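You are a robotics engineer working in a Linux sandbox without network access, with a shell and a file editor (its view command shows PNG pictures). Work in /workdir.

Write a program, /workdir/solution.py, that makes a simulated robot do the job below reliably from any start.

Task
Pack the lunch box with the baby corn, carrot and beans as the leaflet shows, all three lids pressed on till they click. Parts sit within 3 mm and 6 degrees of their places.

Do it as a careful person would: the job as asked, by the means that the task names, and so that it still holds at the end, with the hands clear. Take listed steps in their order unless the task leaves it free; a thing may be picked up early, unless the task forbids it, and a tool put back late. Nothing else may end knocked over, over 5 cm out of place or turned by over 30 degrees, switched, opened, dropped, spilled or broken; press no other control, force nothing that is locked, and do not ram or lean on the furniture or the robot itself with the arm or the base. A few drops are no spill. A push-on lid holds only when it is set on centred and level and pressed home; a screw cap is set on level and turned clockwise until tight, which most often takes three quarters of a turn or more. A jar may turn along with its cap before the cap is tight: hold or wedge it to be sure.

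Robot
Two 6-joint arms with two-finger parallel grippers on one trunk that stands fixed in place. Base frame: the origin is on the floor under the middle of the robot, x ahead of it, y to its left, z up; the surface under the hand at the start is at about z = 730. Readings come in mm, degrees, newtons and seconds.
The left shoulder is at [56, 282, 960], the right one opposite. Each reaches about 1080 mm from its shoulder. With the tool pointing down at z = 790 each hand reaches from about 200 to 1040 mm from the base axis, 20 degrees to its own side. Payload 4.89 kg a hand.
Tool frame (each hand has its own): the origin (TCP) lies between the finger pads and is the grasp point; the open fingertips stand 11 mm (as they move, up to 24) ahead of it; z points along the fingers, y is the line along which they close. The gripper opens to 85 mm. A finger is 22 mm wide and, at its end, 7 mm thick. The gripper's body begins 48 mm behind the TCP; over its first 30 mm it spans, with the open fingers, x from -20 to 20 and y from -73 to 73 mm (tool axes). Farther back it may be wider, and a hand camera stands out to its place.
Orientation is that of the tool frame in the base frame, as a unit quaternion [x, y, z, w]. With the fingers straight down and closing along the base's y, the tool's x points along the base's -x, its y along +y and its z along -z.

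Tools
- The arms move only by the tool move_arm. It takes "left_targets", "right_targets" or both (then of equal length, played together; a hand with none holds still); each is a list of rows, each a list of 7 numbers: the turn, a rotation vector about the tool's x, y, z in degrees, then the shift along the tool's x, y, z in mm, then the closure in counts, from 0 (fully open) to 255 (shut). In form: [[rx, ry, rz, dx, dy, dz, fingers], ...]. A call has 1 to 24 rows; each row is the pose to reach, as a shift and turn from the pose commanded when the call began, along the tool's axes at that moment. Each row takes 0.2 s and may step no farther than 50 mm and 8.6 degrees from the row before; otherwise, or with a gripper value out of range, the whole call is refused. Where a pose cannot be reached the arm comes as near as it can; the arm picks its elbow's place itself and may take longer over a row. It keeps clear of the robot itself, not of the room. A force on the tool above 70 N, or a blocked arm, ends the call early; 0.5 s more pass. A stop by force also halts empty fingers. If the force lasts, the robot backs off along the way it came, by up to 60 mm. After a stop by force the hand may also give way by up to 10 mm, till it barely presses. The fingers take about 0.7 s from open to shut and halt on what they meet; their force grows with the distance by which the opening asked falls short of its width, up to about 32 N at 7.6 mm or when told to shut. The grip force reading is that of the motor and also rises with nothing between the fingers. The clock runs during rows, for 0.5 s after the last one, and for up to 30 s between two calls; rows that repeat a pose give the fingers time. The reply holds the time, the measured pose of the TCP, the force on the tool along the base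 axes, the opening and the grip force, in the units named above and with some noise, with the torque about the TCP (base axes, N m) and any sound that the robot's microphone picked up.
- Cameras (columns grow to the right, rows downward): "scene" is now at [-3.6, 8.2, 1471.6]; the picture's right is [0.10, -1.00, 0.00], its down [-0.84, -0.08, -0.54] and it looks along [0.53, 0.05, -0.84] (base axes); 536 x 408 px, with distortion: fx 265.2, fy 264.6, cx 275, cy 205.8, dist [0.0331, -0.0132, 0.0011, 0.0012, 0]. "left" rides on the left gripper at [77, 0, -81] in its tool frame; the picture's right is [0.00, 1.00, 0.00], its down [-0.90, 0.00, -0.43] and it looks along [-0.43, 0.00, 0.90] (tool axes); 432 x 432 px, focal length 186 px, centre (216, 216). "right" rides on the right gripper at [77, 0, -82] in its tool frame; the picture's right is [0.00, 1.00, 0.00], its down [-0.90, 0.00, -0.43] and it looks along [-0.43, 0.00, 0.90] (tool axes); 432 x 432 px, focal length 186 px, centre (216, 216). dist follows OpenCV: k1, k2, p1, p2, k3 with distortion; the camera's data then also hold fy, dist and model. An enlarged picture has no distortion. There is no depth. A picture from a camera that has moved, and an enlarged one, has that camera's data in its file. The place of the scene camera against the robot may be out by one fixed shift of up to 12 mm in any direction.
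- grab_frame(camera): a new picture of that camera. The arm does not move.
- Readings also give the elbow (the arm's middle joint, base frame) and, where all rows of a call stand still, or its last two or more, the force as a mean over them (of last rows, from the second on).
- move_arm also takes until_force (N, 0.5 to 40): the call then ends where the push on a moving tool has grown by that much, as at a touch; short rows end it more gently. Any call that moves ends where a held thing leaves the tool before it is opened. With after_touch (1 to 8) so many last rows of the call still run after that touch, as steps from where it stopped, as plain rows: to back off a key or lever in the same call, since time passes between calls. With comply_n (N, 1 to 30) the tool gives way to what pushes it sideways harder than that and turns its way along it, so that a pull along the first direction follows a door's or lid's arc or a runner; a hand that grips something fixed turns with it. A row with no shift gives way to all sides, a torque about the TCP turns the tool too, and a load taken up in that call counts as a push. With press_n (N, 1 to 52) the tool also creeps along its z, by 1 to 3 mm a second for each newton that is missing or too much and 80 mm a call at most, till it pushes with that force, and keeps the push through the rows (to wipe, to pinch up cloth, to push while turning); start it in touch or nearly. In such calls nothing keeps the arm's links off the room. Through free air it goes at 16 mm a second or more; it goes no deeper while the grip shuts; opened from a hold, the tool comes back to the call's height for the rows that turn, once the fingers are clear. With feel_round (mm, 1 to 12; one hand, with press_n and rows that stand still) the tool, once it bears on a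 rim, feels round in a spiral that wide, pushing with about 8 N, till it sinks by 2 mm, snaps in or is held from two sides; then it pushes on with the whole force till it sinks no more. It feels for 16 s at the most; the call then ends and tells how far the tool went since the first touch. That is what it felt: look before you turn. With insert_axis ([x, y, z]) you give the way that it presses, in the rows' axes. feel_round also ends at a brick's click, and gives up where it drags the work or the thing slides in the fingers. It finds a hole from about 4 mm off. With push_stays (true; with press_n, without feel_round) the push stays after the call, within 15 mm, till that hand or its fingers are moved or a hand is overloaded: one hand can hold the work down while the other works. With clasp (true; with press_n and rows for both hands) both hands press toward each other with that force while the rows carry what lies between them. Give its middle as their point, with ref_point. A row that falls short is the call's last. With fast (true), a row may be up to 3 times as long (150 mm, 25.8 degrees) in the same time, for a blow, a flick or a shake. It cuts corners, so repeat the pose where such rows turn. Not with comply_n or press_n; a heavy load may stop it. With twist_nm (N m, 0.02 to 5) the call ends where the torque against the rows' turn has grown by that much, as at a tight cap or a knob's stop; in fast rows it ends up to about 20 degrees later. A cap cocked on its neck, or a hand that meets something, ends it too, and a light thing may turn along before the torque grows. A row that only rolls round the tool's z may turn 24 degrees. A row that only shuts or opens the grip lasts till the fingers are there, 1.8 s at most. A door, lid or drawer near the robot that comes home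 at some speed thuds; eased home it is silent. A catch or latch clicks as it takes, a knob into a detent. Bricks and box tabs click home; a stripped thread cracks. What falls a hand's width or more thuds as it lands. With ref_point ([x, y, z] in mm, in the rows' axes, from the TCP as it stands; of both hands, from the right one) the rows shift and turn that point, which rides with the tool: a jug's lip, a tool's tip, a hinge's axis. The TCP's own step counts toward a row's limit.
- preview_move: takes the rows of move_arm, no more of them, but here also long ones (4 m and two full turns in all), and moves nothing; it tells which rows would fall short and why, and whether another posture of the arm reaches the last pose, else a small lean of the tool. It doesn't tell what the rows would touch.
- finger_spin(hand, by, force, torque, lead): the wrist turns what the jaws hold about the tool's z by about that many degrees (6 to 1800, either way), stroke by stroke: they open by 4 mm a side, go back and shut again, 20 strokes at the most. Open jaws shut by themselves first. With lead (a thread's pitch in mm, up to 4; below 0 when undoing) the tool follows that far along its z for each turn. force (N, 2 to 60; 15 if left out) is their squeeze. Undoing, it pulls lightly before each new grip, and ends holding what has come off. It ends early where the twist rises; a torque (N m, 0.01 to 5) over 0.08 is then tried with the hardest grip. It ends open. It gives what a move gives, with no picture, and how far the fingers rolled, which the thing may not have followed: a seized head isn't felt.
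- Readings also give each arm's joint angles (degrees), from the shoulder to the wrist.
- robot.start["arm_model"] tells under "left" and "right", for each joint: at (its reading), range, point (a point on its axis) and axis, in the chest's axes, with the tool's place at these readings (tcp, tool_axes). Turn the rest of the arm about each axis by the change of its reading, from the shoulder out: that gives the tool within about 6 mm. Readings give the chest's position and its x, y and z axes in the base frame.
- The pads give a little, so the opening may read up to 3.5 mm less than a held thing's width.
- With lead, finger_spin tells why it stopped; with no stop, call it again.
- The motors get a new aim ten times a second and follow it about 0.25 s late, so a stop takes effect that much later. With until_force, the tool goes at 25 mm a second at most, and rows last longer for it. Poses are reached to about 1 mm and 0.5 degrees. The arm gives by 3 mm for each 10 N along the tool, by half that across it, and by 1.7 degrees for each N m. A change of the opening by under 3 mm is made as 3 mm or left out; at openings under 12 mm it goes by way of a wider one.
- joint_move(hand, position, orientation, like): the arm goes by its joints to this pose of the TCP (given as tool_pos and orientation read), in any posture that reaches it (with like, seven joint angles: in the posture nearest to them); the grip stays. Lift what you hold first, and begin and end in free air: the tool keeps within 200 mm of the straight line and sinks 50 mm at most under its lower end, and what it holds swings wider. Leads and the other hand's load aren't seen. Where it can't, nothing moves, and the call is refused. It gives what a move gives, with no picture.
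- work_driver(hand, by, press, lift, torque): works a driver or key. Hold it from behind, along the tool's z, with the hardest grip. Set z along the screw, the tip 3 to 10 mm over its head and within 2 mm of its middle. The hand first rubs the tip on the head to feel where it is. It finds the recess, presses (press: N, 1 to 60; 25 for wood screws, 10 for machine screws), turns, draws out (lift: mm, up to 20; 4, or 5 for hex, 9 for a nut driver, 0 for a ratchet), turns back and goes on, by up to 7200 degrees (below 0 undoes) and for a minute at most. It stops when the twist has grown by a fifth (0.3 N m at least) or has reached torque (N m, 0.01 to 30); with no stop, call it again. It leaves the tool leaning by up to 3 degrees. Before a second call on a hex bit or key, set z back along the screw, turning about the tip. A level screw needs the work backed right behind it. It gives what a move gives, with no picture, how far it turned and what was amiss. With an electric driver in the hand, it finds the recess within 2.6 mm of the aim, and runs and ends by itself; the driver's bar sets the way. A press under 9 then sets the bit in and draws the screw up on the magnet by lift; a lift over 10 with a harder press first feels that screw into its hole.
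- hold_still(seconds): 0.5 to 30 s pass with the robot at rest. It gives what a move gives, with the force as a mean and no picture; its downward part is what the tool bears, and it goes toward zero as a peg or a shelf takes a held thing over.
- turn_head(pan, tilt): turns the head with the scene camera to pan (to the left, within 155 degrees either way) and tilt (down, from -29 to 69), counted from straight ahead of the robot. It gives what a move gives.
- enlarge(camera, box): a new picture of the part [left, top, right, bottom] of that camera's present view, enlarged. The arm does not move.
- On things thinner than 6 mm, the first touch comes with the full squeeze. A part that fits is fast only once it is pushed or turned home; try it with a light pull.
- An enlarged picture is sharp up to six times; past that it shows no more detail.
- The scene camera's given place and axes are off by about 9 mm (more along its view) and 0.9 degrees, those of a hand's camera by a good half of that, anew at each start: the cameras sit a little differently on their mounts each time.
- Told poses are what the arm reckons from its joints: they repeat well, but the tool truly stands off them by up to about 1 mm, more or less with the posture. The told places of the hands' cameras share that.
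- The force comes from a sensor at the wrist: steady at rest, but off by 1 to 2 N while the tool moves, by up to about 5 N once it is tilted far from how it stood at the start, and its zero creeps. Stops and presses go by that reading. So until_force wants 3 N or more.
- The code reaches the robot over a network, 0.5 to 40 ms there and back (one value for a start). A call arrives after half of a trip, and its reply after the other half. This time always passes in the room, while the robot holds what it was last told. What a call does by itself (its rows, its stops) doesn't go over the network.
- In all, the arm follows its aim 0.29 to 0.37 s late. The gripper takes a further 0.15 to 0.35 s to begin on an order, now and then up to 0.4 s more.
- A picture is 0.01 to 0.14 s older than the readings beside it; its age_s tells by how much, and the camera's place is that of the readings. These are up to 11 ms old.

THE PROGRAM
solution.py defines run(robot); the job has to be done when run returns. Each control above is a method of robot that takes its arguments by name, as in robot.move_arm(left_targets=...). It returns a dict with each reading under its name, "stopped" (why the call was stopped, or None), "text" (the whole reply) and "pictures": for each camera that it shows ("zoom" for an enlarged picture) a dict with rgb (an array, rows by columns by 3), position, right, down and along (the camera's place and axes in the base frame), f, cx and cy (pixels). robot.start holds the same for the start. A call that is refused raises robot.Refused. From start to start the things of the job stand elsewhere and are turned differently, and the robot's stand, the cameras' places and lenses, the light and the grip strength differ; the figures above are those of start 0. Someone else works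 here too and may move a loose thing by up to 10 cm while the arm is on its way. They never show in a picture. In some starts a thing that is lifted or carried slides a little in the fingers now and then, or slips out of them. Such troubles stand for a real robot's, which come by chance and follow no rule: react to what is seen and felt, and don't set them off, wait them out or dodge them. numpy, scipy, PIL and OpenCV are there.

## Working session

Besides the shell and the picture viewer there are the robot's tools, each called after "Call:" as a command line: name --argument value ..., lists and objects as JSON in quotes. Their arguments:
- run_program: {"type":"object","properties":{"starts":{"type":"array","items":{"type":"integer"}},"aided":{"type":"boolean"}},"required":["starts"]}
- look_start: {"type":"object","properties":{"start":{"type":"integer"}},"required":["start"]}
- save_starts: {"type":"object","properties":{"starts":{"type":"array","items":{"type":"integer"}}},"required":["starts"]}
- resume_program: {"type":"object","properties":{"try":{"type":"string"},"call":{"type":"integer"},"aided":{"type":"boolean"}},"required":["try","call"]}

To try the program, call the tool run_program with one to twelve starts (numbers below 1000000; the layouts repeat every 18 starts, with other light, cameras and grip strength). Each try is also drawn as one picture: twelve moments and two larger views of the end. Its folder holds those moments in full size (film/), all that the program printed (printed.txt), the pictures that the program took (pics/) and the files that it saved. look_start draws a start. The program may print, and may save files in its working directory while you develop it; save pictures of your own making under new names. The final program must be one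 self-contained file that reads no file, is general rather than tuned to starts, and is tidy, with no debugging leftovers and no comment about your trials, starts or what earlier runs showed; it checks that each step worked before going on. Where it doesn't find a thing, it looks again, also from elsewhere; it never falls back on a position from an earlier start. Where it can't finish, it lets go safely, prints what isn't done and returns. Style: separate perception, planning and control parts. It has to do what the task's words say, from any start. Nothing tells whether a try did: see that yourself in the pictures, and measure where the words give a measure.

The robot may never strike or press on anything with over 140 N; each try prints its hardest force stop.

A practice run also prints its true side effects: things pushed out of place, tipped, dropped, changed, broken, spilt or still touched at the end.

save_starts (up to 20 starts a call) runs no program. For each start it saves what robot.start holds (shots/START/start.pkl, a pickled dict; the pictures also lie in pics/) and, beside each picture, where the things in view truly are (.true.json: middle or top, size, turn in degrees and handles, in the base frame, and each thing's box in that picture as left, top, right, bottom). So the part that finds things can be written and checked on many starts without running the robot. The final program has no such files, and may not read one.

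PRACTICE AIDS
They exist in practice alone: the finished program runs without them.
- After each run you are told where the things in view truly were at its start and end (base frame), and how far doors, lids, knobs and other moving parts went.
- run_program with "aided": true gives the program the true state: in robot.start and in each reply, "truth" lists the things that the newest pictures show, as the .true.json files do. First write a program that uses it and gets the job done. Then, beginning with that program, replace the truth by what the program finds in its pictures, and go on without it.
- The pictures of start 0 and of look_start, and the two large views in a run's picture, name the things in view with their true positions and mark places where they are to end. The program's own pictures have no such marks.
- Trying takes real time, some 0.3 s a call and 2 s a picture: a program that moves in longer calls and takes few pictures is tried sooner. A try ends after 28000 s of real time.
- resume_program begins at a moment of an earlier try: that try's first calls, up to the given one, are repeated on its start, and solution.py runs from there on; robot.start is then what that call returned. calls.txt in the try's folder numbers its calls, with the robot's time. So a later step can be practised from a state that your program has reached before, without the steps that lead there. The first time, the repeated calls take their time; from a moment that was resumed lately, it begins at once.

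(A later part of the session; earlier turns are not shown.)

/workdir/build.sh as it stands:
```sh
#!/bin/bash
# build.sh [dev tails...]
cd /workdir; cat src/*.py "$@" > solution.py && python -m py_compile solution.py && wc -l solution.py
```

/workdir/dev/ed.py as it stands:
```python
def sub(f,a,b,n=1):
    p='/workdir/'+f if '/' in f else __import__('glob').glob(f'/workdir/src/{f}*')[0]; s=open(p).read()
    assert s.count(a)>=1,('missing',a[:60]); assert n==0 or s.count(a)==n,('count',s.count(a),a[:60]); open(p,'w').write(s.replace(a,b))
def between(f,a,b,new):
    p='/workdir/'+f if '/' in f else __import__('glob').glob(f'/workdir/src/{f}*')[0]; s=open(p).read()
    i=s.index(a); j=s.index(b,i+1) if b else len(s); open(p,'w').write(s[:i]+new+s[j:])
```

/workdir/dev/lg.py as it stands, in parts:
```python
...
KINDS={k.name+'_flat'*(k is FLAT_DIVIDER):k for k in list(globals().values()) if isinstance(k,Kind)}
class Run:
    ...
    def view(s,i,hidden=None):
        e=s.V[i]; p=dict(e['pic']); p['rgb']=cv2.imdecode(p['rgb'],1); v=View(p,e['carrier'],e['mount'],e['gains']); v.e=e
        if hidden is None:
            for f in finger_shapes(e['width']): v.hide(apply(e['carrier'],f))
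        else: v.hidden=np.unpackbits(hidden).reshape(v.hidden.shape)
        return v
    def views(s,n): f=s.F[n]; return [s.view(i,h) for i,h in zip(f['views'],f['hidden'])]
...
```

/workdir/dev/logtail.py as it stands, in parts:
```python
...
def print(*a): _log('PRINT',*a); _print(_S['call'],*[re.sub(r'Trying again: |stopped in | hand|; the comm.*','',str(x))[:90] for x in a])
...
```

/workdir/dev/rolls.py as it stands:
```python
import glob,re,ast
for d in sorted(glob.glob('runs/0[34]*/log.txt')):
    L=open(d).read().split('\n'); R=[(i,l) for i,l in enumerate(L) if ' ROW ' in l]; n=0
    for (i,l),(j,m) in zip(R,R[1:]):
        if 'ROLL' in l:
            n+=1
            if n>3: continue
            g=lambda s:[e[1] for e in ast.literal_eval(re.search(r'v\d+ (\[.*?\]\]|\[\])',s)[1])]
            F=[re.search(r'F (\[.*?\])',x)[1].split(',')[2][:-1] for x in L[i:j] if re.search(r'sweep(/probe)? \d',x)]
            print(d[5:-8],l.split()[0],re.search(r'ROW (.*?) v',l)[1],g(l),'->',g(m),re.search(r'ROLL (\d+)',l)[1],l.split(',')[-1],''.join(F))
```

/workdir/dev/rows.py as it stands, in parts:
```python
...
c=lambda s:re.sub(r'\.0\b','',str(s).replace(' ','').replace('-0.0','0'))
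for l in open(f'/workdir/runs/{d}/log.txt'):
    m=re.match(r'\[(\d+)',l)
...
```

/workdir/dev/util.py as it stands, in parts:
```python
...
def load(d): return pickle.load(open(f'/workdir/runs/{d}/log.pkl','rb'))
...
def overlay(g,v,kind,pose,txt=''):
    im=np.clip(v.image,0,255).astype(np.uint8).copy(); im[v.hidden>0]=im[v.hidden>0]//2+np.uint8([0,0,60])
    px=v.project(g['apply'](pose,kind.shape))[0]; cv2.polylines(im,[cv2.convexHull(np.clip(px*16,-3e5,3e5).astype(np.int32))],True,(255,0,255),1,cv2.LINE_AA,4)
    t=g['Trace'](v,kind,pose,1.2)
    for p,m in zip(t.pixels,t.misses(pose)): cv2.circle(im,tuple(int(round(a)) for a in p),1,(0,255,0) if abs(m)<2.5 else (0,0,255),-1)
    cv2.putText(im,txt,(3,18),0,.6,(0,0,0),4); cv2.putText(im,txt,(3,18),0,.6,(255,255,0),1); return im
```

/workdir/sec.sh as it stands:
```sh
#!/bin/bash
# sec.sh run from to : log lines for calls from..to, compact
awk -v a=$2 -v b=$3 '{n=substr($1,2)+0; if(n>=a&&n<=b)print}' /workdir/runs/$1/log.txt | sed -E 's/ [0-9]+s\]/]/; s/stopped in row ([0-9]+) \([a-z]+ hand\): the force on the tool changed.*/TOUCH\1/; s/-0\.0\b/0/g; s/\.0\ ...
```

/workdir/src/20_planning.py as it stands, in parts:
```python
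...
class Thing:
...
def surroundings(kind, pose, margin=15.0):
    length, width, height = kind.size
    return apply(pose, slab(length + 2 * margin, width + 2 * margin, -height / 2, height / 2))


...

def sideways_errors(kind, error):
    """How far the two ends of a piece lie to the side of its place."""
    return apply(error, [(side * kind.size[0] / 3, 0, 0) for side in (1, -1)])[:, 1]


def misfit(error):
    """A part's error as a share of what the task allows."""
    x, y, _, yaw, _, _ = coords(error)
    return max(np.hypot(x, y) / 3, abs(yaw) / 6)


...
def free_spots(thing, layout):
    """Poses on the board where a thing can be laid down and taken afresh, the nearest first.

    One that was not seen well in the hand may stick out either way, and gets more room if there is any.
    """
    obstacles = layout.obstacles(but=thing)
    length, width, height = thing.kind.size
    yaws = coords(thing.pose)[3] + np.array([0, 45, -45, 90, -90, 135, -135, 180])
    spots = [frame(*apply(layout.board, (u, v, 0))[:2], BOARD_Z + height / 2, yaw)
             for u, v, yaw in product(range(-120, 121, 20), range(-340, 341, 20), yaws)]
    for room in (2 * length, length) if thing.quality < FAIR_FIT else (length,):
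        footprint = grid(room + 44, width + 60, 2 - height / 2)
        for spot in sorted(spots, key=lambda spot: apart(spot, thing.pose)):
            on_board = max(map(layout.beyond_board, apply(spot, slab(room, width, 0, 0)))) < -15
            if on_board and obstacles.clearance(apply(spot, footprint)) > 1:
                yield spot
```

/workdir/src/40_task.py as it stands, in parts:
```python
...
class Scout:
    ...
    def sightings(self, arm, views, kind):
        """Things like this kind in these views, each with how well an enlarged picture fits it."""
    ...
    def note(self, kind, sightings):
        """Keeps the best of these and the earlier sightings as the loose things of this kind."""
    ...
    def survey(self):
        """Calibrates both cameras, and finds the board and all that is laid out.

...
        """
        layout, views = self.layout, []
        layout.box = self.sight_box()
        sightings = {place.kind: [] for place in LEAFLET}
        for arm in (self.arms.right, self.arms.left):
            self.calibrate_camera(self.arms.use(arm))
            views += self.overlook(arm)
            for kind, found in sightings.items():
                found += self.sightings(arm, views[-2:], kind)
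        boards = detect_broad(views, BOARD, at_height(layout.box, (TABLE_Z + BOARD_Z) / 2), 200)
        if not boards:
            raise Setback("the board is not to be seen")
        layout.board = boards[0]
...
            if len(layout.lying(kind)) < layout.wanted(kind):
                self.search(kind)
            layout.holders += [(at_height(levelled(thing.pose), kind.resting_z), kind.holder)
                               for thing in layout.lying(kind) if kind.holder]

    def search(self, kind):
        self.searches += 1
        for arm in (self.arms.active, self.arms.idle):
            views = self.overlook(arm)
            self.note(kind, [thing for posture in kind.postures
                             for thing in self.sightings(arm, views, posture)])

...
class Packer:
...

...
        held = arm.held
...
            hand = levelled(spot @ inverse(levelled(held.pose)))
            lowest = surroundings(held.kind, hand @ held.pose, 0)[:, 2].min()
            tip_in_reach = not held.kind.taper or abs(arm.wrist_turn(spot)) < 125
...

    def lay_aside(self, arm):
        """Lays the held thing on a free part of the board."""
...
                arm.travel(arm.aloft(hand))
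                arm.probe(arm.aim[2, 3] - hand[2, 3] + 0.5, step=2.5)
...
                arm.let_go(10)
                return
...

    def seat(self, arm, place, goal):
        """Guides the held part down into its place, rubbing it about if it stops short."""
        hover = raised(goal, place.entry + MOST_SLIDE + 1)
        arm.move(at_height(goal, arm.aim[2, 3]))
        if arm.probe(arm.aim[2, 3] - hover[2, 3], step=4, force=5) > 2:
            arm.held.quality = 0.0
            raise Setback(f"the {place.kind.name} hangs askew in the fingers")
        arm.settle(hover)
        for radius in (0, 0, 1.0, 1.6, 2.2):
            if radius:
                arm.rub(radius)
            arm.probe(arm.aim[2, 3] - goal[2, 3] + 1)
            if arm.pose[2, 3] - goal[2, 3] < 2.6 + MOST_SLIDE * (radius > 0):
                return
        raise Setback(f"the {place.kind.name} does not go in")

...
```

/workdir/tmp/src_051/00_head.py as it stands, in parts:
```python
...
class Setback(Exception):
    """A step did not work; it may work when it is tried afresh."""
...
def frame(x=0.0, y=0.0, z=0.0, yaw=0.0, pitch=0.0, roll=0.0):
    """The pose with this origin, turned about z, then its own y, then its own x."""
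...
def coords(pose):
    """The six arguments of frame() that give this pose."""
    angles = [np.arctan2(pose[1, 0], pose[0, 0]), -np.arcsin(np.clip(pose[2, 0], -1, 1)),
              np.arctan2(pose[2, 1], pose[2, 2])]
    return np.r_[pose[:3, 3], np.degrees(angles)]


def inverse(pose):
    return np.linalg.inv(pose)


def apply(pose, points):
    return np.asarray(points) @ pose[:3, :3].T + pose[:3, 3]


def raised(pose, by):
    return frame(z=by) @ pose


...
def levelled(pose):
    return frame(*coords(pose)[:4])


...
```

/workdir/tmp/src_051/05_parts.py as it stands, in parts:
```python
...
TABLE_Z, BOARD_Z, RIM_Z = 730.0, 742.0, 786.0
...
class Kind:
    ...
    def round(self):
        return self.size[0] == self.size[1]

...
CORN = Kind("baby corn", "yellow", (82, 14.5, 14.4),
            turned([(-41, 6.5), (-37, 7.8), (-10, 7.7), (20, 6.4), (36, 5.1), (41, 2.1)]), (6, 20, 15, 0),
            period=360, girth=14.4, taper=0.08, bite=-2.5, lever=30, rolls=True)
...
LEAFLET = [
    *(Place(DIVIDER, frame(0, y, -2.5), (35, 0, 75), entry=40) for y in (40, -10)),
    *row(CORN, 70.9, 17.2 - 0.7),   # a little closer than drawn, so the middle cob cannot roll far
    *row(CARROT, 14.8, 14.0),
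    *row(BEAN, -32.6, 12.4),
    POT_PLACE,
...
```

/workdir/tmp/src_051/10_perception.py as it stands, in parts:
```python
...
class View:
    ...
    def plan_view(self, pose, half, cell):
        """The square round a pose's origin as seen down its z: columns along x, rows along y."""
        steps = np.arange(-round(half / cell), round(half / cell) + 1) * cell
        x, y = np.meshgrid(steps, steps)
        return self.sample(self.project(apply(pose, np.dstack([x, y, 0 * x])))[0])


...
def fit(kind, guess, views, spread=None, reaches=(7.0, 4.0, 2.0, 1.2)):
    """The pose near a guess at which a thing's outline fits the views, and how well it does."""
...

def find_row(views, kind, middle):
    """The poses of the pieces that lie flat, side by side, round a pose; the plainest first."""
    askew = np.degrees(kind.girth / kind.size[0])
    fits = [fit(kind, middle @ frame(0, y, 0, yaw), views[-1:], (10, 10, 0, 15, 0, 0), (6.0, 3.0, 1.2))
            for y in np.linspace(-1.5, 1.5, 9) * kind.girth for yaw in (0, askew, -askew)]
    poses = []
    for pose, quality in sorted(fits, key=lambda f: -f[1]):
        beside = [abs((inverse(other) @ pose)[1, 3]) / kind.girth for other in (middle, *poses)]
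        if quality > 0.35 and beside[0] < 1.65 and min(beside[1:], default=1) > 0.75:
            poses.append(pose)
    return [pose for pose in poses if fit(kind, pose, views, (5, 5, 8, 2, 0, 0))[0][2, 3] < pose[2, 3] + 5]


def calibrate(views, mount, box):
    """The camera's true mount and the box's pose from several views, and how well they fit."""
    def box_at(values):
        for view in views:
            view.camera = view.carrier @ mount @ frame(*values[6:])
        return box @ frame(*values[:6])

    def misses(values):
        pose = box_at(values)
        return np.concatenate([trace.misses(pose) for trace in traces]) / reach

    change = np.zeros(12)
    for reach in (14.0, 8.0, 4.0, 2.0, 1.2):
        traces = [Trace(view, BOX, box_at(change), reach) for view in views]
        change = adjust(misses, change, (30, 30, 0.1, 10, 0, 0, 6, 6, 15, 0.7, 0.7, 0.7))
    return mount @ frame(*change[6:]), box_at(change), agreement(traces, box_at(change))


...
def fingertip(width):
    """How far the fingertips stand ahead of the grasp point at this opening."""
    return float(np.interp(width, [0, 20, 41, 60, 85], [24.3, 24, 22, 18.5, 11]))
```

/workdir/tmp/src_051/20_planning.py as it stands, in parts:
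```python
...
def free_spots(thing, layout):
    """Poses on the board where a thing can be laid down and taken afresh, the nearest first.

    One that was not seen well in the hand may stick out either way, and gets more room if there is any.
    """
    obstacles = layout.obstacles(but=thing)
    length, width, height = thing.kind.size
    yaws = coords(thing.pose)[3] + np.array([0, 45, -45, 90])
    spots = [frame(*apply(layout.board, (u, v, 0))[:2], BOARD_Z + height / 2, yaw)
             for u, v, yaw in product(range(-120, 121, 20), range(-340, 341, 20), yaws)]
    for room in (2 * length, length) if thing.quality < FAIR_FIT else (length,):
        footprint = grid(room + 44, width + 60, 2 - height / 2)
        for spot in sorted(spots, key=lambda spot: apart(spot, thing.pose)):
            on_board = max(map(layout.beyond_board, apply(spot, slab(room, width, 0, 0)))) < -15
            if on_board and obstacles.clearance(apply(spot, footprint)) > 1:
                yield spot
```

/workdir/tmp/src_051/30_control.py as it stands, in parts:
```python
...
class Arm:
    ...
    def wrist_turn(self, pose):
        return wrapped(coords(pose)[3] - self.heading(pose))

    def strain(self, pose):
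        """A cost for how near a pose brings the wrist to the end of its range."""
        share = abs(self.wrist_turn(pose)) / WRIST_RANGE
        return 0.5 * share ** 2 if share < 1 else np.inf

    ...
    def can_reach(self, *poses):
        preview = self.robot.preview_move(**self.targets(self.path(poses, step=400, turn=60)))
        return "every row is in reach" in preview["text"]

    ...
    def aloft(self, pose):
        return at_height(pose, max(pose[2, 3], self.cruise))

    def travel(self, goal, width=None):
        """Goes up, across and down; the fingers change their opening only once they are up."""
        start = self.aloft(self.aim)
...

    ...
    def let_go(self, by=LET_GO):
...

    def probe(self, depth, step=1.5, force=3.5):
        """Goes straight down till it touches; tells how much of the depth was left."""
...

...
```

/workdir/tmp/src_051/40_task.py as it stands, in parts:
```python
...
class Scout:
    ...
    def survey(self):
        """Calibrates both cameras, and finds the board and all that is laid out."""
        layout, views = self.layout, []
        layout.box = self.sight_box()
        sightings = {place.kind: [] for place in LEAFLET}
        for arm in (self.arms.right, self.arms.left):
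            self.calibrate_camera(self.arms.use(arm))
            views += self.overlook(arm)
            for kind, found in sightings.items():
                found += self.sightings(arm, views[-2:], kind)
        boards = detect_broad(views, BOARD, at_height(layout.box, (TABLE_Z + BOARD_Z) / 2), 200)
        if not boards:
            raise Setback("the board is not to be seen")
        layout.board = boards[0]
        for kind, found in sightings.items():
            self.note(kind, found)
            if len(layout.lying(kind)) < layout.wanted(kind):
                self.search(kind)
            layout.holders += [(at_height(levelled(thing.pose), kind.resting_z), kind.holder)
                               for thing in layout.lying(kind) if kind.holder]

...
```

```bash
cd /workdir && cat > dev/e53.py <<'EOF'
from ed import *
sub('40','''        for kind, found in sightings.items():
            self.note(kind, found)
''','''        for kind in sorted(sightings, key=lambda kind: kind.size[0] < 100):
            self.note(kind, sightings[kind])
''')
sub('40','''        """Calibrates both cameras, and finds the board and all that is laid out."""
''','''        """Calibrates both cameras, and finds the board and all that is laid out.

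        Large things are noted first, so that glare on them is not taken for a small one.
        """
''')
between('40','    def lay_aside(self, arm):','    def seat(self','''    def ways_to_lay(self, arm):
        """The free spots for the held thing that the wrist allows, each with the hand's pose there."""
        held = arm.held
        for spot in free_spots(Thing(held.kind, arm.aim @ held.pose, held.quality), self.layout):
            hand = levelled(spot @ inverse(levelled(held.pose)))
            lowest = surroundings(held.kind, hand @ held.pose, 0)[:, 2].min()
            tip_in_reach = not held.kind.taper or abs(arm.wrist_turn(spot)) < 125
            if tip_in_reach and arm.strain(hand) < np.inf:
                yield spot, raised(hand, BOARD_Z - min(lowest, hand[2, 3] - fingertip(arm.width) - 2))

    def lay_aside(self, arm):
        """Lays the held thing on a free part of the board."""
        for spot, hand in islice(self.ways_to_lay(arm), 60):
            if arm.can_reach(arm.aloft(hand), hand):
                arm.travel(arm.aloft(hand))
                arm.probe(arm.aim[2, 3] - hand[2, 3] + 0.5, step=2.5)
                self.layout.loose.append(Thing(arm.held.kind, spot))
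                arm.let_go(10)
                return
        raise Setback(f"there is no room to lay the {arm.held.kind.name} down")

''')
sub('20','np.array([0, 45, -45, 90])','np.array([0, 45, -45, 90, -90, 135, -135, 180])')
EOF
cd dev && python e53.py; cd ..; grep "ROW baby\|RELEASE" runs/051_start139/log.txt | head -14 | sed 's/true \[\]//' | cut -c1-200; python dev/rolls.py 051 2>&1 | tail -8 | cut -c1-200
```

```text
[155 195s] RELEASE [-0.5, -11.0, -0.2, -0.9]
[167 212s] ROW baby corn v87 [[0.1, -10.5, 0.4]]  PUSH 40 [522.6, 117.8, 773.8, 0.4, -0.0, 0.0] [522.5, 130.3, 773.8, 0.1, -0.0, 0.0]
[181 233s] ROW baby corn v89 [[0.2, -0.7, -1.3]] 
[217 288s] RELEASE [-5.4, 10.5, 8.8, -9.0]
[224 299s] ROW baby corn v99 [[0.1, -0.7, -1.2], [-0.5, 10.4, -0.3]]  PUSH 40 [522.0, 81.3, 780.9, 179.8, -0.0, 0.0] [522.6, 68.9, 780.9, -180.0, -0.0, 0.0]
[236 320s] ROW baby corn v101 [[0.3, -0.6, -1.3], [-0.4, 4.5, 0.8]]  PUSH 35 [524.9, 80.7, 776.0, -179.1, -0.0, 0.0] [525.2, 74.2, 776.0, -179.9, -0.0, 0.0]
[248 338s] ROW baby corn v103 [[0.2, -0.7, -1.2], [-0.5, 2.5, 1.1]]  PUSH 35 [528.3, 78.8, 774.3, -178.8, -0.0, 0.0] [528.7, 74.2, 774.3, -179.9, -0.0, 0.0]
[263 361s] ROW baby corn v105 [[0.2, -0.6, -1.3], [-0.3, 0.6, 1.3]] 
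[279 386s] RELEASE [-8.3, 0.0, 13.1, -12.9]
[289 401s] ROW baby corn v112 [[-0.0, -0.8, -1.2], [-0.3, 0.6, 1.5], [-1.3, -0.3, -0.2]] 
[305 422s] RELEASE [-12.8, -13.0, 18.1, -18.5]
[351 493s] RELEASE [-26.4, -0.1, 30.8, -32.9]
[384 537s] RELEASE [-12.8, -0.0, 18.2, -18.4]
[397 555s] RELEASE [-12.4, -0.0, 18.1, -15.4]
033_start26 [157 baby corn [2.4] -> [-3.2] 25  -3.0]  0.3 0.4 2.6 0.4
033_start26 [221 baby corn [-0.8, -5.7] -> [-0.7, -0.8] 25  -3.0]  0.5 1.3 3.2 1.0
033_start26 [378 bean [2.5] -> [-1.7] 35  -3.0]  0.5 0.8 2.9 2.7 2.5 5.4
035_start111 [187 baby corn [-0.8, -5.5] -> [-0.7, 0.0] 25  -3.0]  0.3 1.0 2.8 0.2
043_start7 [340 baby corn [0.1, -2.4] -> [0.0, 3.5] 25  -3.0]  0.7 0.8 3.2 1.3 1.2 2.7
045_start124 [198 baby corn [-0.1, -5.0] -> [-0.1, -4.7] 25  -3.0]  0.9 1.6 3.9 0.8 0.7
045_start124 [210 baby corn [-0.1, -4.7] -> [-0.1, -4.7] 25  -3.0]  1.3 1.6 3.4 0.8
045_start124 [222 baby corn [-0.1, -4.7] -> [-0.1, -4.7] 25  -3.0]  0.7 1.2 3.0 0.7 0.8
```

```bash
cd /workdir && grep "ROW baby" runs/051_start139/log.txt | tail -4 | sed 's/true \[\]//' | cut -c1-200; for r in runs/044_* runs/045_* runs/051_*; do python - "$r" <<'EOF'
import re,sys,ast
r=sys.argv[1]
try: L=open(r+'/log.txt').read().split('\n')
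except: sys.exit()
first=None; last=None; done=False
for l in L:
    if '===== carrot' in l: done=True
    m=re.search(r'ROW baby corn v\d+ (\[\[.*?\]\])',l)
    if m:
        v=ast.literal_eval(m[1])
        if not done: first=v
        elif last is None: last=v
if first and last and len(first)==len(last):
    d=max(abs(a[1]-b[1]) for a,b in zip(first,last))
    if d>0.6: print(r[5:],round(d,1),[a[1:] for a in first],[a[1:] for a in last])
EOF
done
```

```text
[289 401s] ROW baby corn v112 [[-0.0, -0.8, -1.2], [-0.3, 0.6, 1.5], [-1.3, -0.3, -0.2]] 
[641 902s] ROW baby corn v200 [[0.1, -0.5, -1.2], [-0.3, 0.8, 1.4], [-1.0, 3.5, -7.2]]  ROLL 40 [525.1, 127.2, 783.5, 172.8, -0.0, -3.0] [523.6, 115.3, 783.5, 172.8, -0.0, -3.0]
[652 920s] ROW baby corn v202 [[0.3, -0.7, -1.2], [-0.1, -2.8, 3.7], [-1.2, -5.7, 1.0]]  ROLL 40 [522.5, 72.6, 783.5, 1.1, -0.0, -3.0] [522.2, 84.5, 783.5, 1.1, -0.0, -3.0]
[665 942s] ROW baby corn v204 [[0.2, -0.6, -1.2], [-0.1, -2.6, 3.7], [-1.2, -0.2, 0.3]] 
045_start133 0.9 [[-0.7, -0.9], [0.4, 2.0], [-0.2, 0.1]] [[0.1, -0.4], [1.3, 2.7], [0.7, 0.5]]
045_start134 0.7 [[-0.7, -1.4], [0.9, 1.9], [-0.6, -0.6]] [[-0.0, -1.2], [1.3, 2.0], [-0.0, -0.6]]
051_start139 3.8 [[-0.8, -1.2], [0.6, 1.5], [-0.3, -0.2]] [[-0.5, -1.2], [0.8, 1.4], [3.5, -7.2]]
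```

```bash
cd /workdir; grep "measure box" runs/051_start139/log.txt | awk 'NR%2==0' | sed 's/ fit #[0-9]* [a-z_/]* box//; s/ d .*//; s/ [0-9]*s\]/]/; s/, 764.0//; s/, -\?0.0, -\?0.0\]/]/' | tr '\n' ' ' | cut -c1-1500; echo; sed -n 1,30p dev/lg.py; python - <<'EOF'
import pickle
d=pickle.load(open('runs/051_start139/log.pkl','rb'))
print([(i,v['call']) for i,v in enumerate(d['views']) if 'check_base' in v['who'] and 285<v['call']<645])
EOF
```

```text
[99] [523.0, 30.2, 0.1] [109] [523.1, 30.2, 0.1] [130] [522.9, 29.9, 0.0] [138] [523.1, 29.8, -0.0] [155] [523.0, 30.1, 0.1] [166] [523.1, 30.1, 0.1] [180] [523.1, 30.0, 0.0] [217] [523.1, 30.3, 0.1] [223] [523.0, 29.9, 0.0] [235] [522.9, 30.1, 0.1] [247] [523.0, 30.1, 0.1] [262] [523.0, 30.0, 0.1] [279] [523.0, 30.1, 0.1] [288] [523.1, 29.8, 0.1] [305] [522.8, 30.2, 0.1] [319] [523.1, 30.3, 0.1] [334] [522.9, 30.1, 0.1] [351] [522.9, 30.1, 0.1] [359] [523.1, 30.2, 0.1] [384] [522.8, 30.0, 0.1] [397] [523.0, 30.0, 0.1] [404] [523.0, 30.0, 0.1] [439] [522.6, 30.1, 0.1] [447] [522.7, 30.2, 0.1] [464] [522.9, 30.1, 0.1] [475] [523.0, 30.4, 0.1] [489] [523.1, 30.4, 0.1] [525] [522.8, 30.5, 0.1] [536] [523.2, 30.3, 0.1] [552] [523.0, 30.5, 0.1] [563] [523.0, 30.4, 0.1] [589] [523.5, 29.9, 0.0] [599] [523.3, 30.5, 0.1] [634] [523.0, 30.3, 0.0] [637] [523.1, 30.2, -0.0] [640] [523.3, 30.1, 0.0] [651] [523.3, 30.2, 0.0] [664] [523.2, 30.1, 0.0] [667] [522.9, 30.0, 0.1] [670] [523.0, 29.8, 0.0] [688] [523.3, 30.1, -0.1] [697] lid [523.7, 30.5, 791.5, 90.0] [719] lid [523.7, 30.7, 791.5, 89.9] [727] lid [523.3, 30.7, 791.5, 90.0] [743] lid [523.6, 30.5, 791.5, 89.9] [751] lid [523.3, 30.9, 791.5, 89.9] [767] lid [522.8, 30.7, 791.5, 90.1] 

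from util import *
from util import grid as montage
src(globals(),'00','05','10','20','30','40')
np.set_printoptions(precision=2,suppress=True,linewidth=200)
KINDS={k.name+'_flat'*(k is FLAT_DIVIDER):k for k in list(globals().values()) if isinstance(k,Kind)}
class Run:
    def __init__(s,d):
        s.d=d; L=load(d); s.V=L['views']; s.F=L['fits']
    def view(s,i,hidden=None):
        e=s.V[i]; p=dict(e['pic']); p['rgb']=cv2.imdecode(p['rgb'],1); v=View(p,e['carrier'],e['mount'],e['gains']); v.e=e
        if hidden is None:
            for f in finger_shapes(e['width']): v.hide(apply(e['carrier'],f))
        else: v.hidden=np.unpackbits(hidden).reshape(v.hidden.shape)
        return v
    def views(s,n): f=s.F[n]; return [s.view(i,h) for i,h in zip(f['views'],f['hidden'])]
    def show(s,n,pose=None):
        f=s.F[n]; return [overlay(globals(),v,KINDS[f['kind']],f['pose'] if pose is None else pose,f"{s.d[-7:]} #{n} {f['who'][-14:]} q{f['q']:.2f}") for v in s.views(n)]
if __name__=='__main__':
    ims=[]
    for a in sys.argv[1:]:
        if '_' in a: R=Run(a)
        elif a[0]=='v': ims.append(R.view(int(a[1:])).image)
        else: ims+=R.show(int(a))
    montage(ims,min(len(ims),4 if len(ims)>6 else 3),scale=1 if len(ims)<7 else .85)
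[(111, 288), (117, 305), (118, 319), (120, 334), (126, 351), (127, 359), (138, 384), (140, 397), (141, 404), (150, 439), (151, 447), (153, 464), (155, 475), (157, 489), (166, 525), (167, 536), (173, 552), (174, 563), (186, 589), (187, 599), (193, 615), (195, 634), (197, 637), (199, 640)]
```

```bash
cd /workdir/dev && python - <<'EOF'
from lg import *
R=Run('051_start139'); ims=[]
for i in (111,118,120,127,141,151,155,157,167,174,187,199):
    v=R.view(i); c,s=v.plan_view(frame(523,101,753),52,0.4); im=np.ascontiguousarray(c.astype(np.uint8)); cv2.putText(im,str(R.V[i]['call']),(5,20),0,.6,(255,255,255),2); ims.append(im)
cv2.imwrite('../tmp/a.png',np.vstack([np.hstack(ims[k:k+4]) for k in (0,4,8)])[...,::-1])
EOF
```

```text
(no output)
```

View /workdir/tmp/a.png

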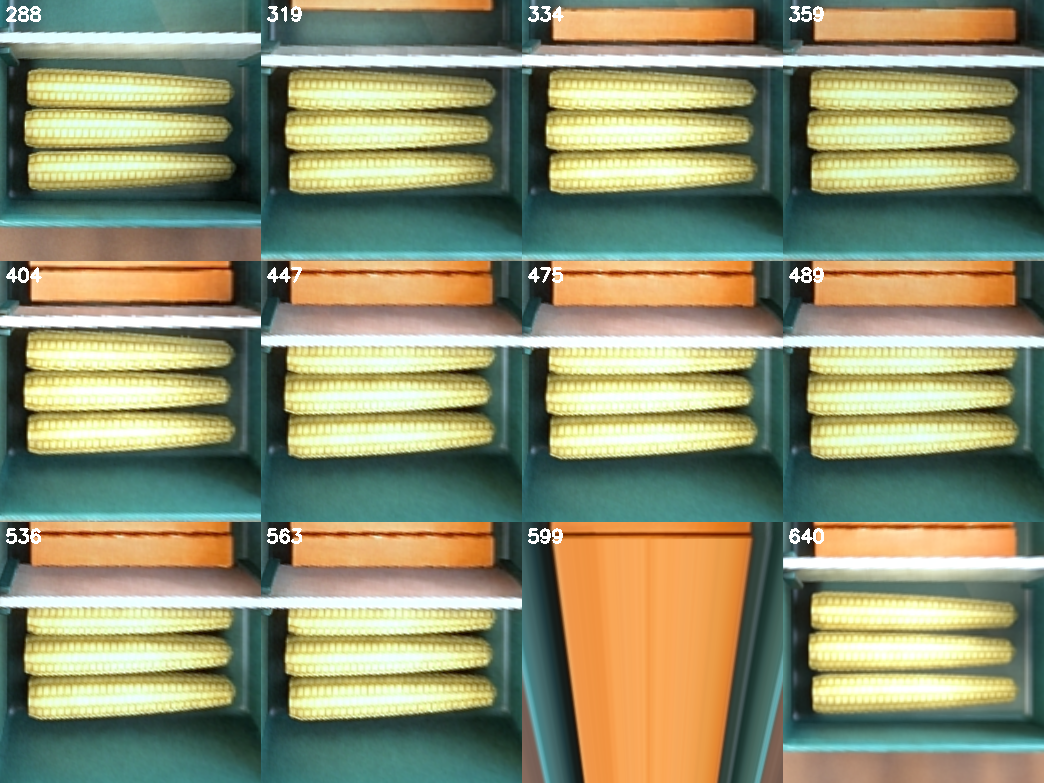

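```bash
cd /workdir/dev && python - <<'EOF'
from lg import *
R=Run('051_start139'); v=R.view(200); kind=CORN
middle=frame(523.3,30.1+70.9,753.2)
askew = np.degrees(kind.girth / kind.size[0]); ims=[v.image]
fits = [fit(kind, middle @ frame(0, y, 0, yaw), [v], (10, 10, 0, 15, 0, 0), (6.0, 3.0, 1.2)) for y in np.linspace(-1.5, 1.5, 9) * kind.girth for yaw in (0, askew, -askew)]
seen=[]
for p,q in sorted(fits,key=lambda f:-f[1]):
    c=coords(inverse(middle)@p)[[0,1,3]]
    if all(abs(c-s).max()>.5 for s in seen):
        seen.append(c); print(c,round(q,2))
        if abs(c[1])<5 and len(ims)<3: ims.append(overlay(globals(),v,kind,p,f'{q:.2f}'))
montage(ims,3,scale=1)
EOF
sed -n 1,25p rows2.py
```

```text
[ 0.1  15.96 -1.22] 0.91
[ -0.3  -15.67   1.43] 0.78
[-1.    3.47 -7.16] 0.44
[-1.01 -4.37  7.72] 0.41
[ -0.52   8.08 -14.43] 0.41
[  0.04 -20.23   9.6 ] 0.4
[-0.81 -5.37  9.04] 0.4
[-0.74 -8.17 13.56] 0.37
[-1.04 -7.49 13.4 ] 0.36
[ -1.4   -8.47 -12.35] 0.34
[-1.55  8.66 13.22] 0.33
[ 0.3  20.03 -8.95] 0.33
[ -0.44 -11.93  -6.13] 0.32
[-0.55 10.16  9.74] 0.3
[ -1.19 -22.9  -10.76] 0.29
[-0.24 20.24  6.27] 0.29
"""compact: measured y (from row middle) / yaw [x] per check, strokes and releases"""
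import sys,re,glob
c=lambda v:f'{v:.1f}'.replace('.0','').replace('-0 ','0 ')
for d in sorted(glob.glob(f'/workdir/runs/{sys.argv[1]}*')):
  for kind in sys.argv[2:]:
    o=[]; cur=''
    for l in open(d+'/log.txt'):
        if '=====' in l: cur=l
        if kind not in cur: continue
        n=re.match(r'\[(\d+)',l)
        if 'RELEASE' in l: o.append(f'| {n.group(1)}:')
        if 'PRINT' in l: o.append('!')
        m=re.match(r'\[(\d+).*ROW (\D+) v(\d+) (\[\[.*?\]\]) true (\[.*\)\]|\[\])(.*)',l)
        if m: o.append(','.join(c(p[1])+(f'/{(y+90)%180-90:.0f}' if abs((y+90)%180-90)>2.5 else '')+(f'x{p[0]:.1f}' if abs(p[0])>1.8 else '') for p,y,t in sorted(eval(m.group(5)),key=lambda a:-a[0][1]))+(' '+m.group(6)[1]+m.group(6)[6:8] if m.group(6) else ''))
    print(d.split('start')[1],kind[:4],' '.join(o)[:420])
```

View /workdir/tmp/a.png

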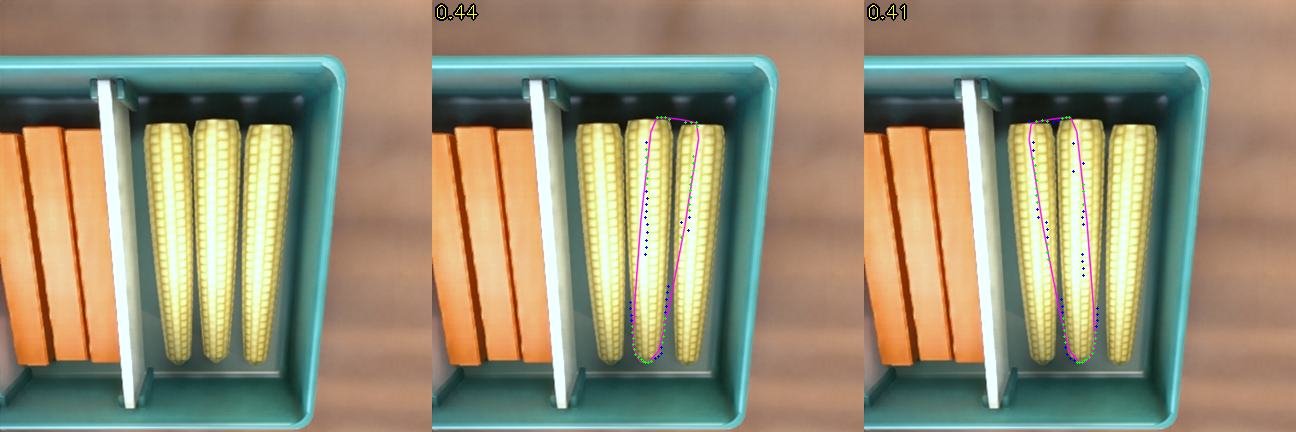

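```bash
cd /workdir/dev && cat > e54.py <<'EOF'
from ed import *
between('10','def find_row(views','def calibrate','''def find_row(views, kind, middle):
    """The poses of the pieces that lie flat, side by side, round a pose; the plainest first."""
    askew, spread = np.degrees(kind.girth / kind.size[0]), (10, 10, 0, 15, 0, 0)
    fits = [fit(kind, middle @ frame(0, y, 0, yaw), views[-1:], spread, (6.0, 3.0, 1.2))
            for y in np.linspace(-1.5, 1.5, 9) * kind.girth for yaw in (0, askew, -askew)]
    fits += [fit(kind, middle @ frame(0, y), views[-1:], spread, (2.5, 1.2, 1.2))
             for y in np.linspace(-1.5, 1.5, 17) * kind.girth]
    poses = []
    for pose, quality in sorted(fits, key=lambda f: -f[1]):
        in_row = abs((inverse(middle) @ pose)[1, 3]) < 1.65 * kind.girth
        gaps = [abs(sideways_errors(kind, inverse(other) @ pose)) / kind.girth for other in poses]
        if quality > 0.35 and in_row and all(gap.mean() > 0.75 and gap.min() > 0.7 for gap in gaps):
            poses.append(pose)
    return [pose for pose in poses if fit(kind, pose, views, (5, 5, 8, 2, 0, 0))[0][2, 3] < pose[2, 3] + 5]


''')
s=open('/workdir/src/20_planning.py').read(); a=s.index('def sideways_errors'); b=s.index('def misfit'); 
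open('/workdir/src/20_planning.py','w').write(s[:a]+s[b:])
sub('10','def find_row(views','''def sideways_errors(kind, pose):
    """How far the two ends of a piece at this pose lie to the side of the x axis."""
    return apply(pose, [(side * kind.size[0] / 3, 0, 0) for side in (1, -1)])[:, 1]


def find_row(views''')
EOF
python e54.py && cat > reg2.py <<'EOF'
from lg import *
import glob,re,ast,multiprocessing as mp
def one(d):
    R=Run(d); out=[]; box=None; n=0
    for l in open(f'/workdir/runs/{d}/log.txt'):
        m=re.search(r'ROW (\D+) v(\d+) (\[\[.*?\]\])',l)
        if not m: continue
        kind=KINDS[m[1]]; i=int(m[2]); old=ast.literal_eval(m[3]); call=R.V[i]['call']
        f=max([f for f in R.F if 'check_base' in f['who'] and call-2<=f['call']<=call],key=lambda f:f['q'])
        P=[p for p in LEAFLET if p.kind is kind]; middle=np.mean([f['pose']@p.pose for p in P],0)
        v=R.view(i); a=find_row([v],kind,middle)[:len(old)]; b=OLD([v],kind,middle)[:len(old)]; n+=1
        A,B=(sorted([coords(inverse(middle)@p)[[1,0,3]].round(1).tolist() for p in x]) for x in (a,b))
        if len(A)!=len(B) or (A and abs(np.array(A)-B).max()>.9): out.append(f'{d} {kind.name} v{i} new {A} old {B}')
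    return n,out
s=open('/workdir/tmp/src_051/10_perception.py').read(); exec(s[s.index('def find_row'):s.index('def calibrate')].replace('def find_row','def OLD'))
if __name__=='__main__':
    ds=[p.split('/')[-2] for r in sys.argv[1:] for p in sorted(glob.glob(f'/workdir/runs/{r}*/log.pkl'))]
    res=mp.Pool().map(one,ds,1); print(sum(r[0] for r in res)); print('\n'.join(x for r in res for x in r[1]).replace(', ',','))
EOF
nproc; time OMP_NUM_THREADS=1 OPENBLAS_NUM_THREADS=1 python reg2.py 045_ 051_ | head -30
```

```text
2
554
051_start139 baby corn v200 new [[-15.7,-0.3,1.4],[-0.1,-1.3,-0.3],[16.0,0.1,-1.2]] old [[-15.7,-0.3,1.4],[3.5,-1.0,-7.2],[16.0,0.1,-1.2]]
051_start143 bean v161 new [[-12.9,-0.3,-0.0],[0.2,-0.0,0.3],[11.8,-0.2,1.1]] old [[-12.9,-0.3,-0.0],[0.2,-0.0,0.3],[11.4,-0.2,-0.0]]
real	5m57.763s
user	11m22.112s
sys	0m2.012s
```

```bash
cd /workdir; f(){ ./sec.sh $1 $2 $3 175 | grep "fit #\|recognise\|PRINT\|GRASP\|grip\|probe\|NOTE" | grep -v "sightings\|measure" | head -$4; echo; }; f 051_start140 468 492 12; f 051_start145 516 540 12; f 051_start147 595 700 22
```

```text
[474] fit #288 inspect sauce pot [753.7,-185.7,753.1,0,-0.8,-0.5] d [0.1,0.1,0.5,0,-0.1,0.3] q 0.88
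[474] recognise #289 inspect sauce pot [753.7,-185.7,753.1,0,-0.8,-0.5] d [0.1,0.2,0.5,0,-0.8,-0.5] q 0.88
[475] GRASP sauce pot [753.7,-185.7,753.5,0,0,0] hold [0,0,-24.5,0,0,0] 53 -6.5
[477] r probe 7 [753.9,-185.8,778.3,-59.7,-0.2,0] F [0.7,0.4,0.7] T [-0.05,0.08,0.01] w 53.2 0 
[478] r grip 1 [753.9,-185.8,778.3,-59.7,-0.2,0] F [1,0.5,0.6] T [-0.07,0.11,0.02] w 29.2 0.1 
[479] r grip 1 [753.9,-185.8,778.3,-59.7,-0.2,0] F [0.4,0.4,0.8] T [-0.06,0.03,0.02] w 53.2 0.1 
[479] PRINT Trying again: the fingers missed the sauce pot
[489] fit #291 inspect sauce pot [729.2,-164.7,753.3,0,-0.9,-0.3] d [0.1,0,-0.2,0,-0.6,0.4] q 0.99
[489] recognise #292 inspect sauce pot [729.2,-164.7,753.3,180,0.9,0.3] d [0.1,0,-0.2,180,0.9,0.3] q 0.99
[490] GRASP sauce pot [729.2,-164.7,753.5,180,0,0] hold [0,0,-24.5,0,0,0] 53 -6.5
[492] r probe 7 [729,-165.4,777.7,-20.1,0,-0.1] F [0.2,1,0.6] T [-0.14,0.02,0.02] w 53.2 0.1 

[522] fit #331 inspect sauce pot [706.7,-190.6,753.3,90,0.5,-0.7] d [0.4,0.1,0.8,0,-0.5,-0.1] q 0.86
[522] recognise #332 inspect sauce pot [706.7,-190.6,753.3,90,0.5,-0.7] d [0.4,0.1,0.8,0,0.5,-0.7] q 0.86
[523] GRASP sauce pot [706.7,-190.6,753.5,90,0,0] hold [0,0,-24.5,0,0,0] 53 -6.5
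[525] r probe 7 [706.8,-191.2,777.7,-50.2,-0.1,0] F [-0.2,0.7,0.8] T [-0.1,-0.01,0.02] w 53.2 0 
[526] r grip 1 [706.8,-191.2,777.7,-50.2,-0.1,0] F [-0.1,0.9,0.7] T [-0.13,0.02,0.02] w 29.2 0 
[527] r grip 1 [706.8,-191.2,777.7,-50.2,-0.1,0] F [0.1,0.9,0.9] T [-0.14,0.03,0.02] w 53.2 0 
[527] PRINT Trying again: the fingers missed the sauce pot
[538] fit #335 inspect sauce pot [678,-126.4,753.1,-90,0.5,0.8] d [0.4,0,-0.1,0,-2.2,-0.5] q 0.98
[538] recognise #336 inspect sauce pot [678,-126.4,753.2,-90,0.6,0.6] d [0.4,-0.1,0,0,0.6,0.6] q 0.98
[539] GRASP sauce pot [678,-126.4,753.5,-90,0,0] hold [0,0,-24.5,0,0,0] 53 -6.5

[626] fit #362 inspect box lid [657.5,-246.8,755.9,90.2,0.8,2] d [-1.5,-1.6,3.5,0.1,0.8,2.1] q 0.32
[626] recognise #363 inspect box lid [657.5,-246.8,755.9,90.2,0.8,2.1] d [-1.5,-1.6,3.5,0.1,0.8,2.1] q 0.32
[631] fit #365 inspect box lid [657.8,-254.9,761.5,90.1,0.4,-1.7] d [15.9,-1.2,-11.1,0.2,2.7,-1.5] q 0.27
[631] recognise #366 inspect box lid [657.8,-254.6,761.5,90.1,0.5,-1.4] d [16.7,-1.2,-10.5,0.2,0.5,-1.4] q 0.27
[636] fit #368 inspect box lid [657.7,-245.6,760.3,90.1,0.3,-5] d [-2.1,4.8,-14.4,-0.1,-0.5,-3.8] q 0.32
[636] recognise #369 inspect box lid [657.5,-253,760.1,90.1,0.3,-3.6] d [-9.8,4.7,-14.6,-0.1,0.3,-3.6] q 0.33
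[641] fit #371 inspect box lid [654.1,-257,779.8,90,0.7,-0.5] d [-0.1,0,0.5,0,0.3,-0.2] q 0.01
[641] recognise #372 inspect box lid [651.6,-251.4,768.8,89.5,1.9,-2.2] d [5.6,2.5,-10.5,-0.5,1.9,-2.2] q 0.36
[643] PRINT Trying again: the box lid is not where it was
[650] NOTE box lid [[792,-319,752,68]] of [([792,-319],1),([654,-251],0.47)]
[654] NOTE box lid [[792,-319,752,68]] of []
[663] fit #385 inspect box lid [791.9,-319.2,751.6,68.1,0,0.1] d [7.8,0.1,-0.1,0,0.2,-0.3] q 1
[663] recognise #386 inspect box lid [791.9,-319.2,751.6,68.1,0,0.1] d [7.8,0.1,-0.1,0,0,0.1] q 1
[664] GRASP box lid [791.9,-319.2,752.5,68.1,0,0] hold [0,0,-24.1,0,0,0] 41 -6.3
[667] r probe 7 [792.1,-319.3,776.1,68,-0.2,-0.1] F [0.5,0.1,0.3] T [-0.02,0.07,0.01] w 41.2 0.2 
[668] r grip 1 [792,-319.4,776.1,68,-0.3,0] F [0,0.5,1.1] T [0.01,0.05,0.06] w 28.8 39 
[670] fit #387 check_hold box lid [502.6,30.8,821.4,89.9,0.3,0.2] d [1.7,0,0,0,0,0] q 0.49
[670] fit #388 check_hold box lid [502.6,29.1,812.8,89.8,0.3,0.2] d [0,0,-8.6,-0.1,0,0] q 0.83
[670] fit #389 check_hold box lid [502.6,29.2,813.7,89.9,0.1,0.2] d [0.2,0,-7.7,0,-0.3,0] q 0.83
[673] r lay_aside/probe 24 [612.5,230.3,786.7,179.7,0.3,0] F [0,0.2,-0.7] T [-0.02,0.01,0.01] w 28.8 38.3 
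[674] r lay_aside/probe 1 [612.4,230.4,784.5,179.7,0.3,0] F [-0.2,0.4,0] T [-0.04,-0.06,0.03] w 28.8 38.4 
[675] r lay_aside/let_go/grip 1 [612.5,230.3,784.6,179.7,-0.1,0] F [-0.1,0.3,0.3] T [-0.03,-0.02,0.01] w 39.1 0.1 
```

```bash
cd /workdir && awk 'length>108 {print FILENAME": "FNR": "$0}' src/*.py; rm -rf tmp/src_052 && cp -r src tmp/src_052 && ./build.sh dev/logtail.py; python -m pyflakes solution.py 2>&1 | head
```

```text
1971 solution.py
python3.13: No module named pyflakes
```

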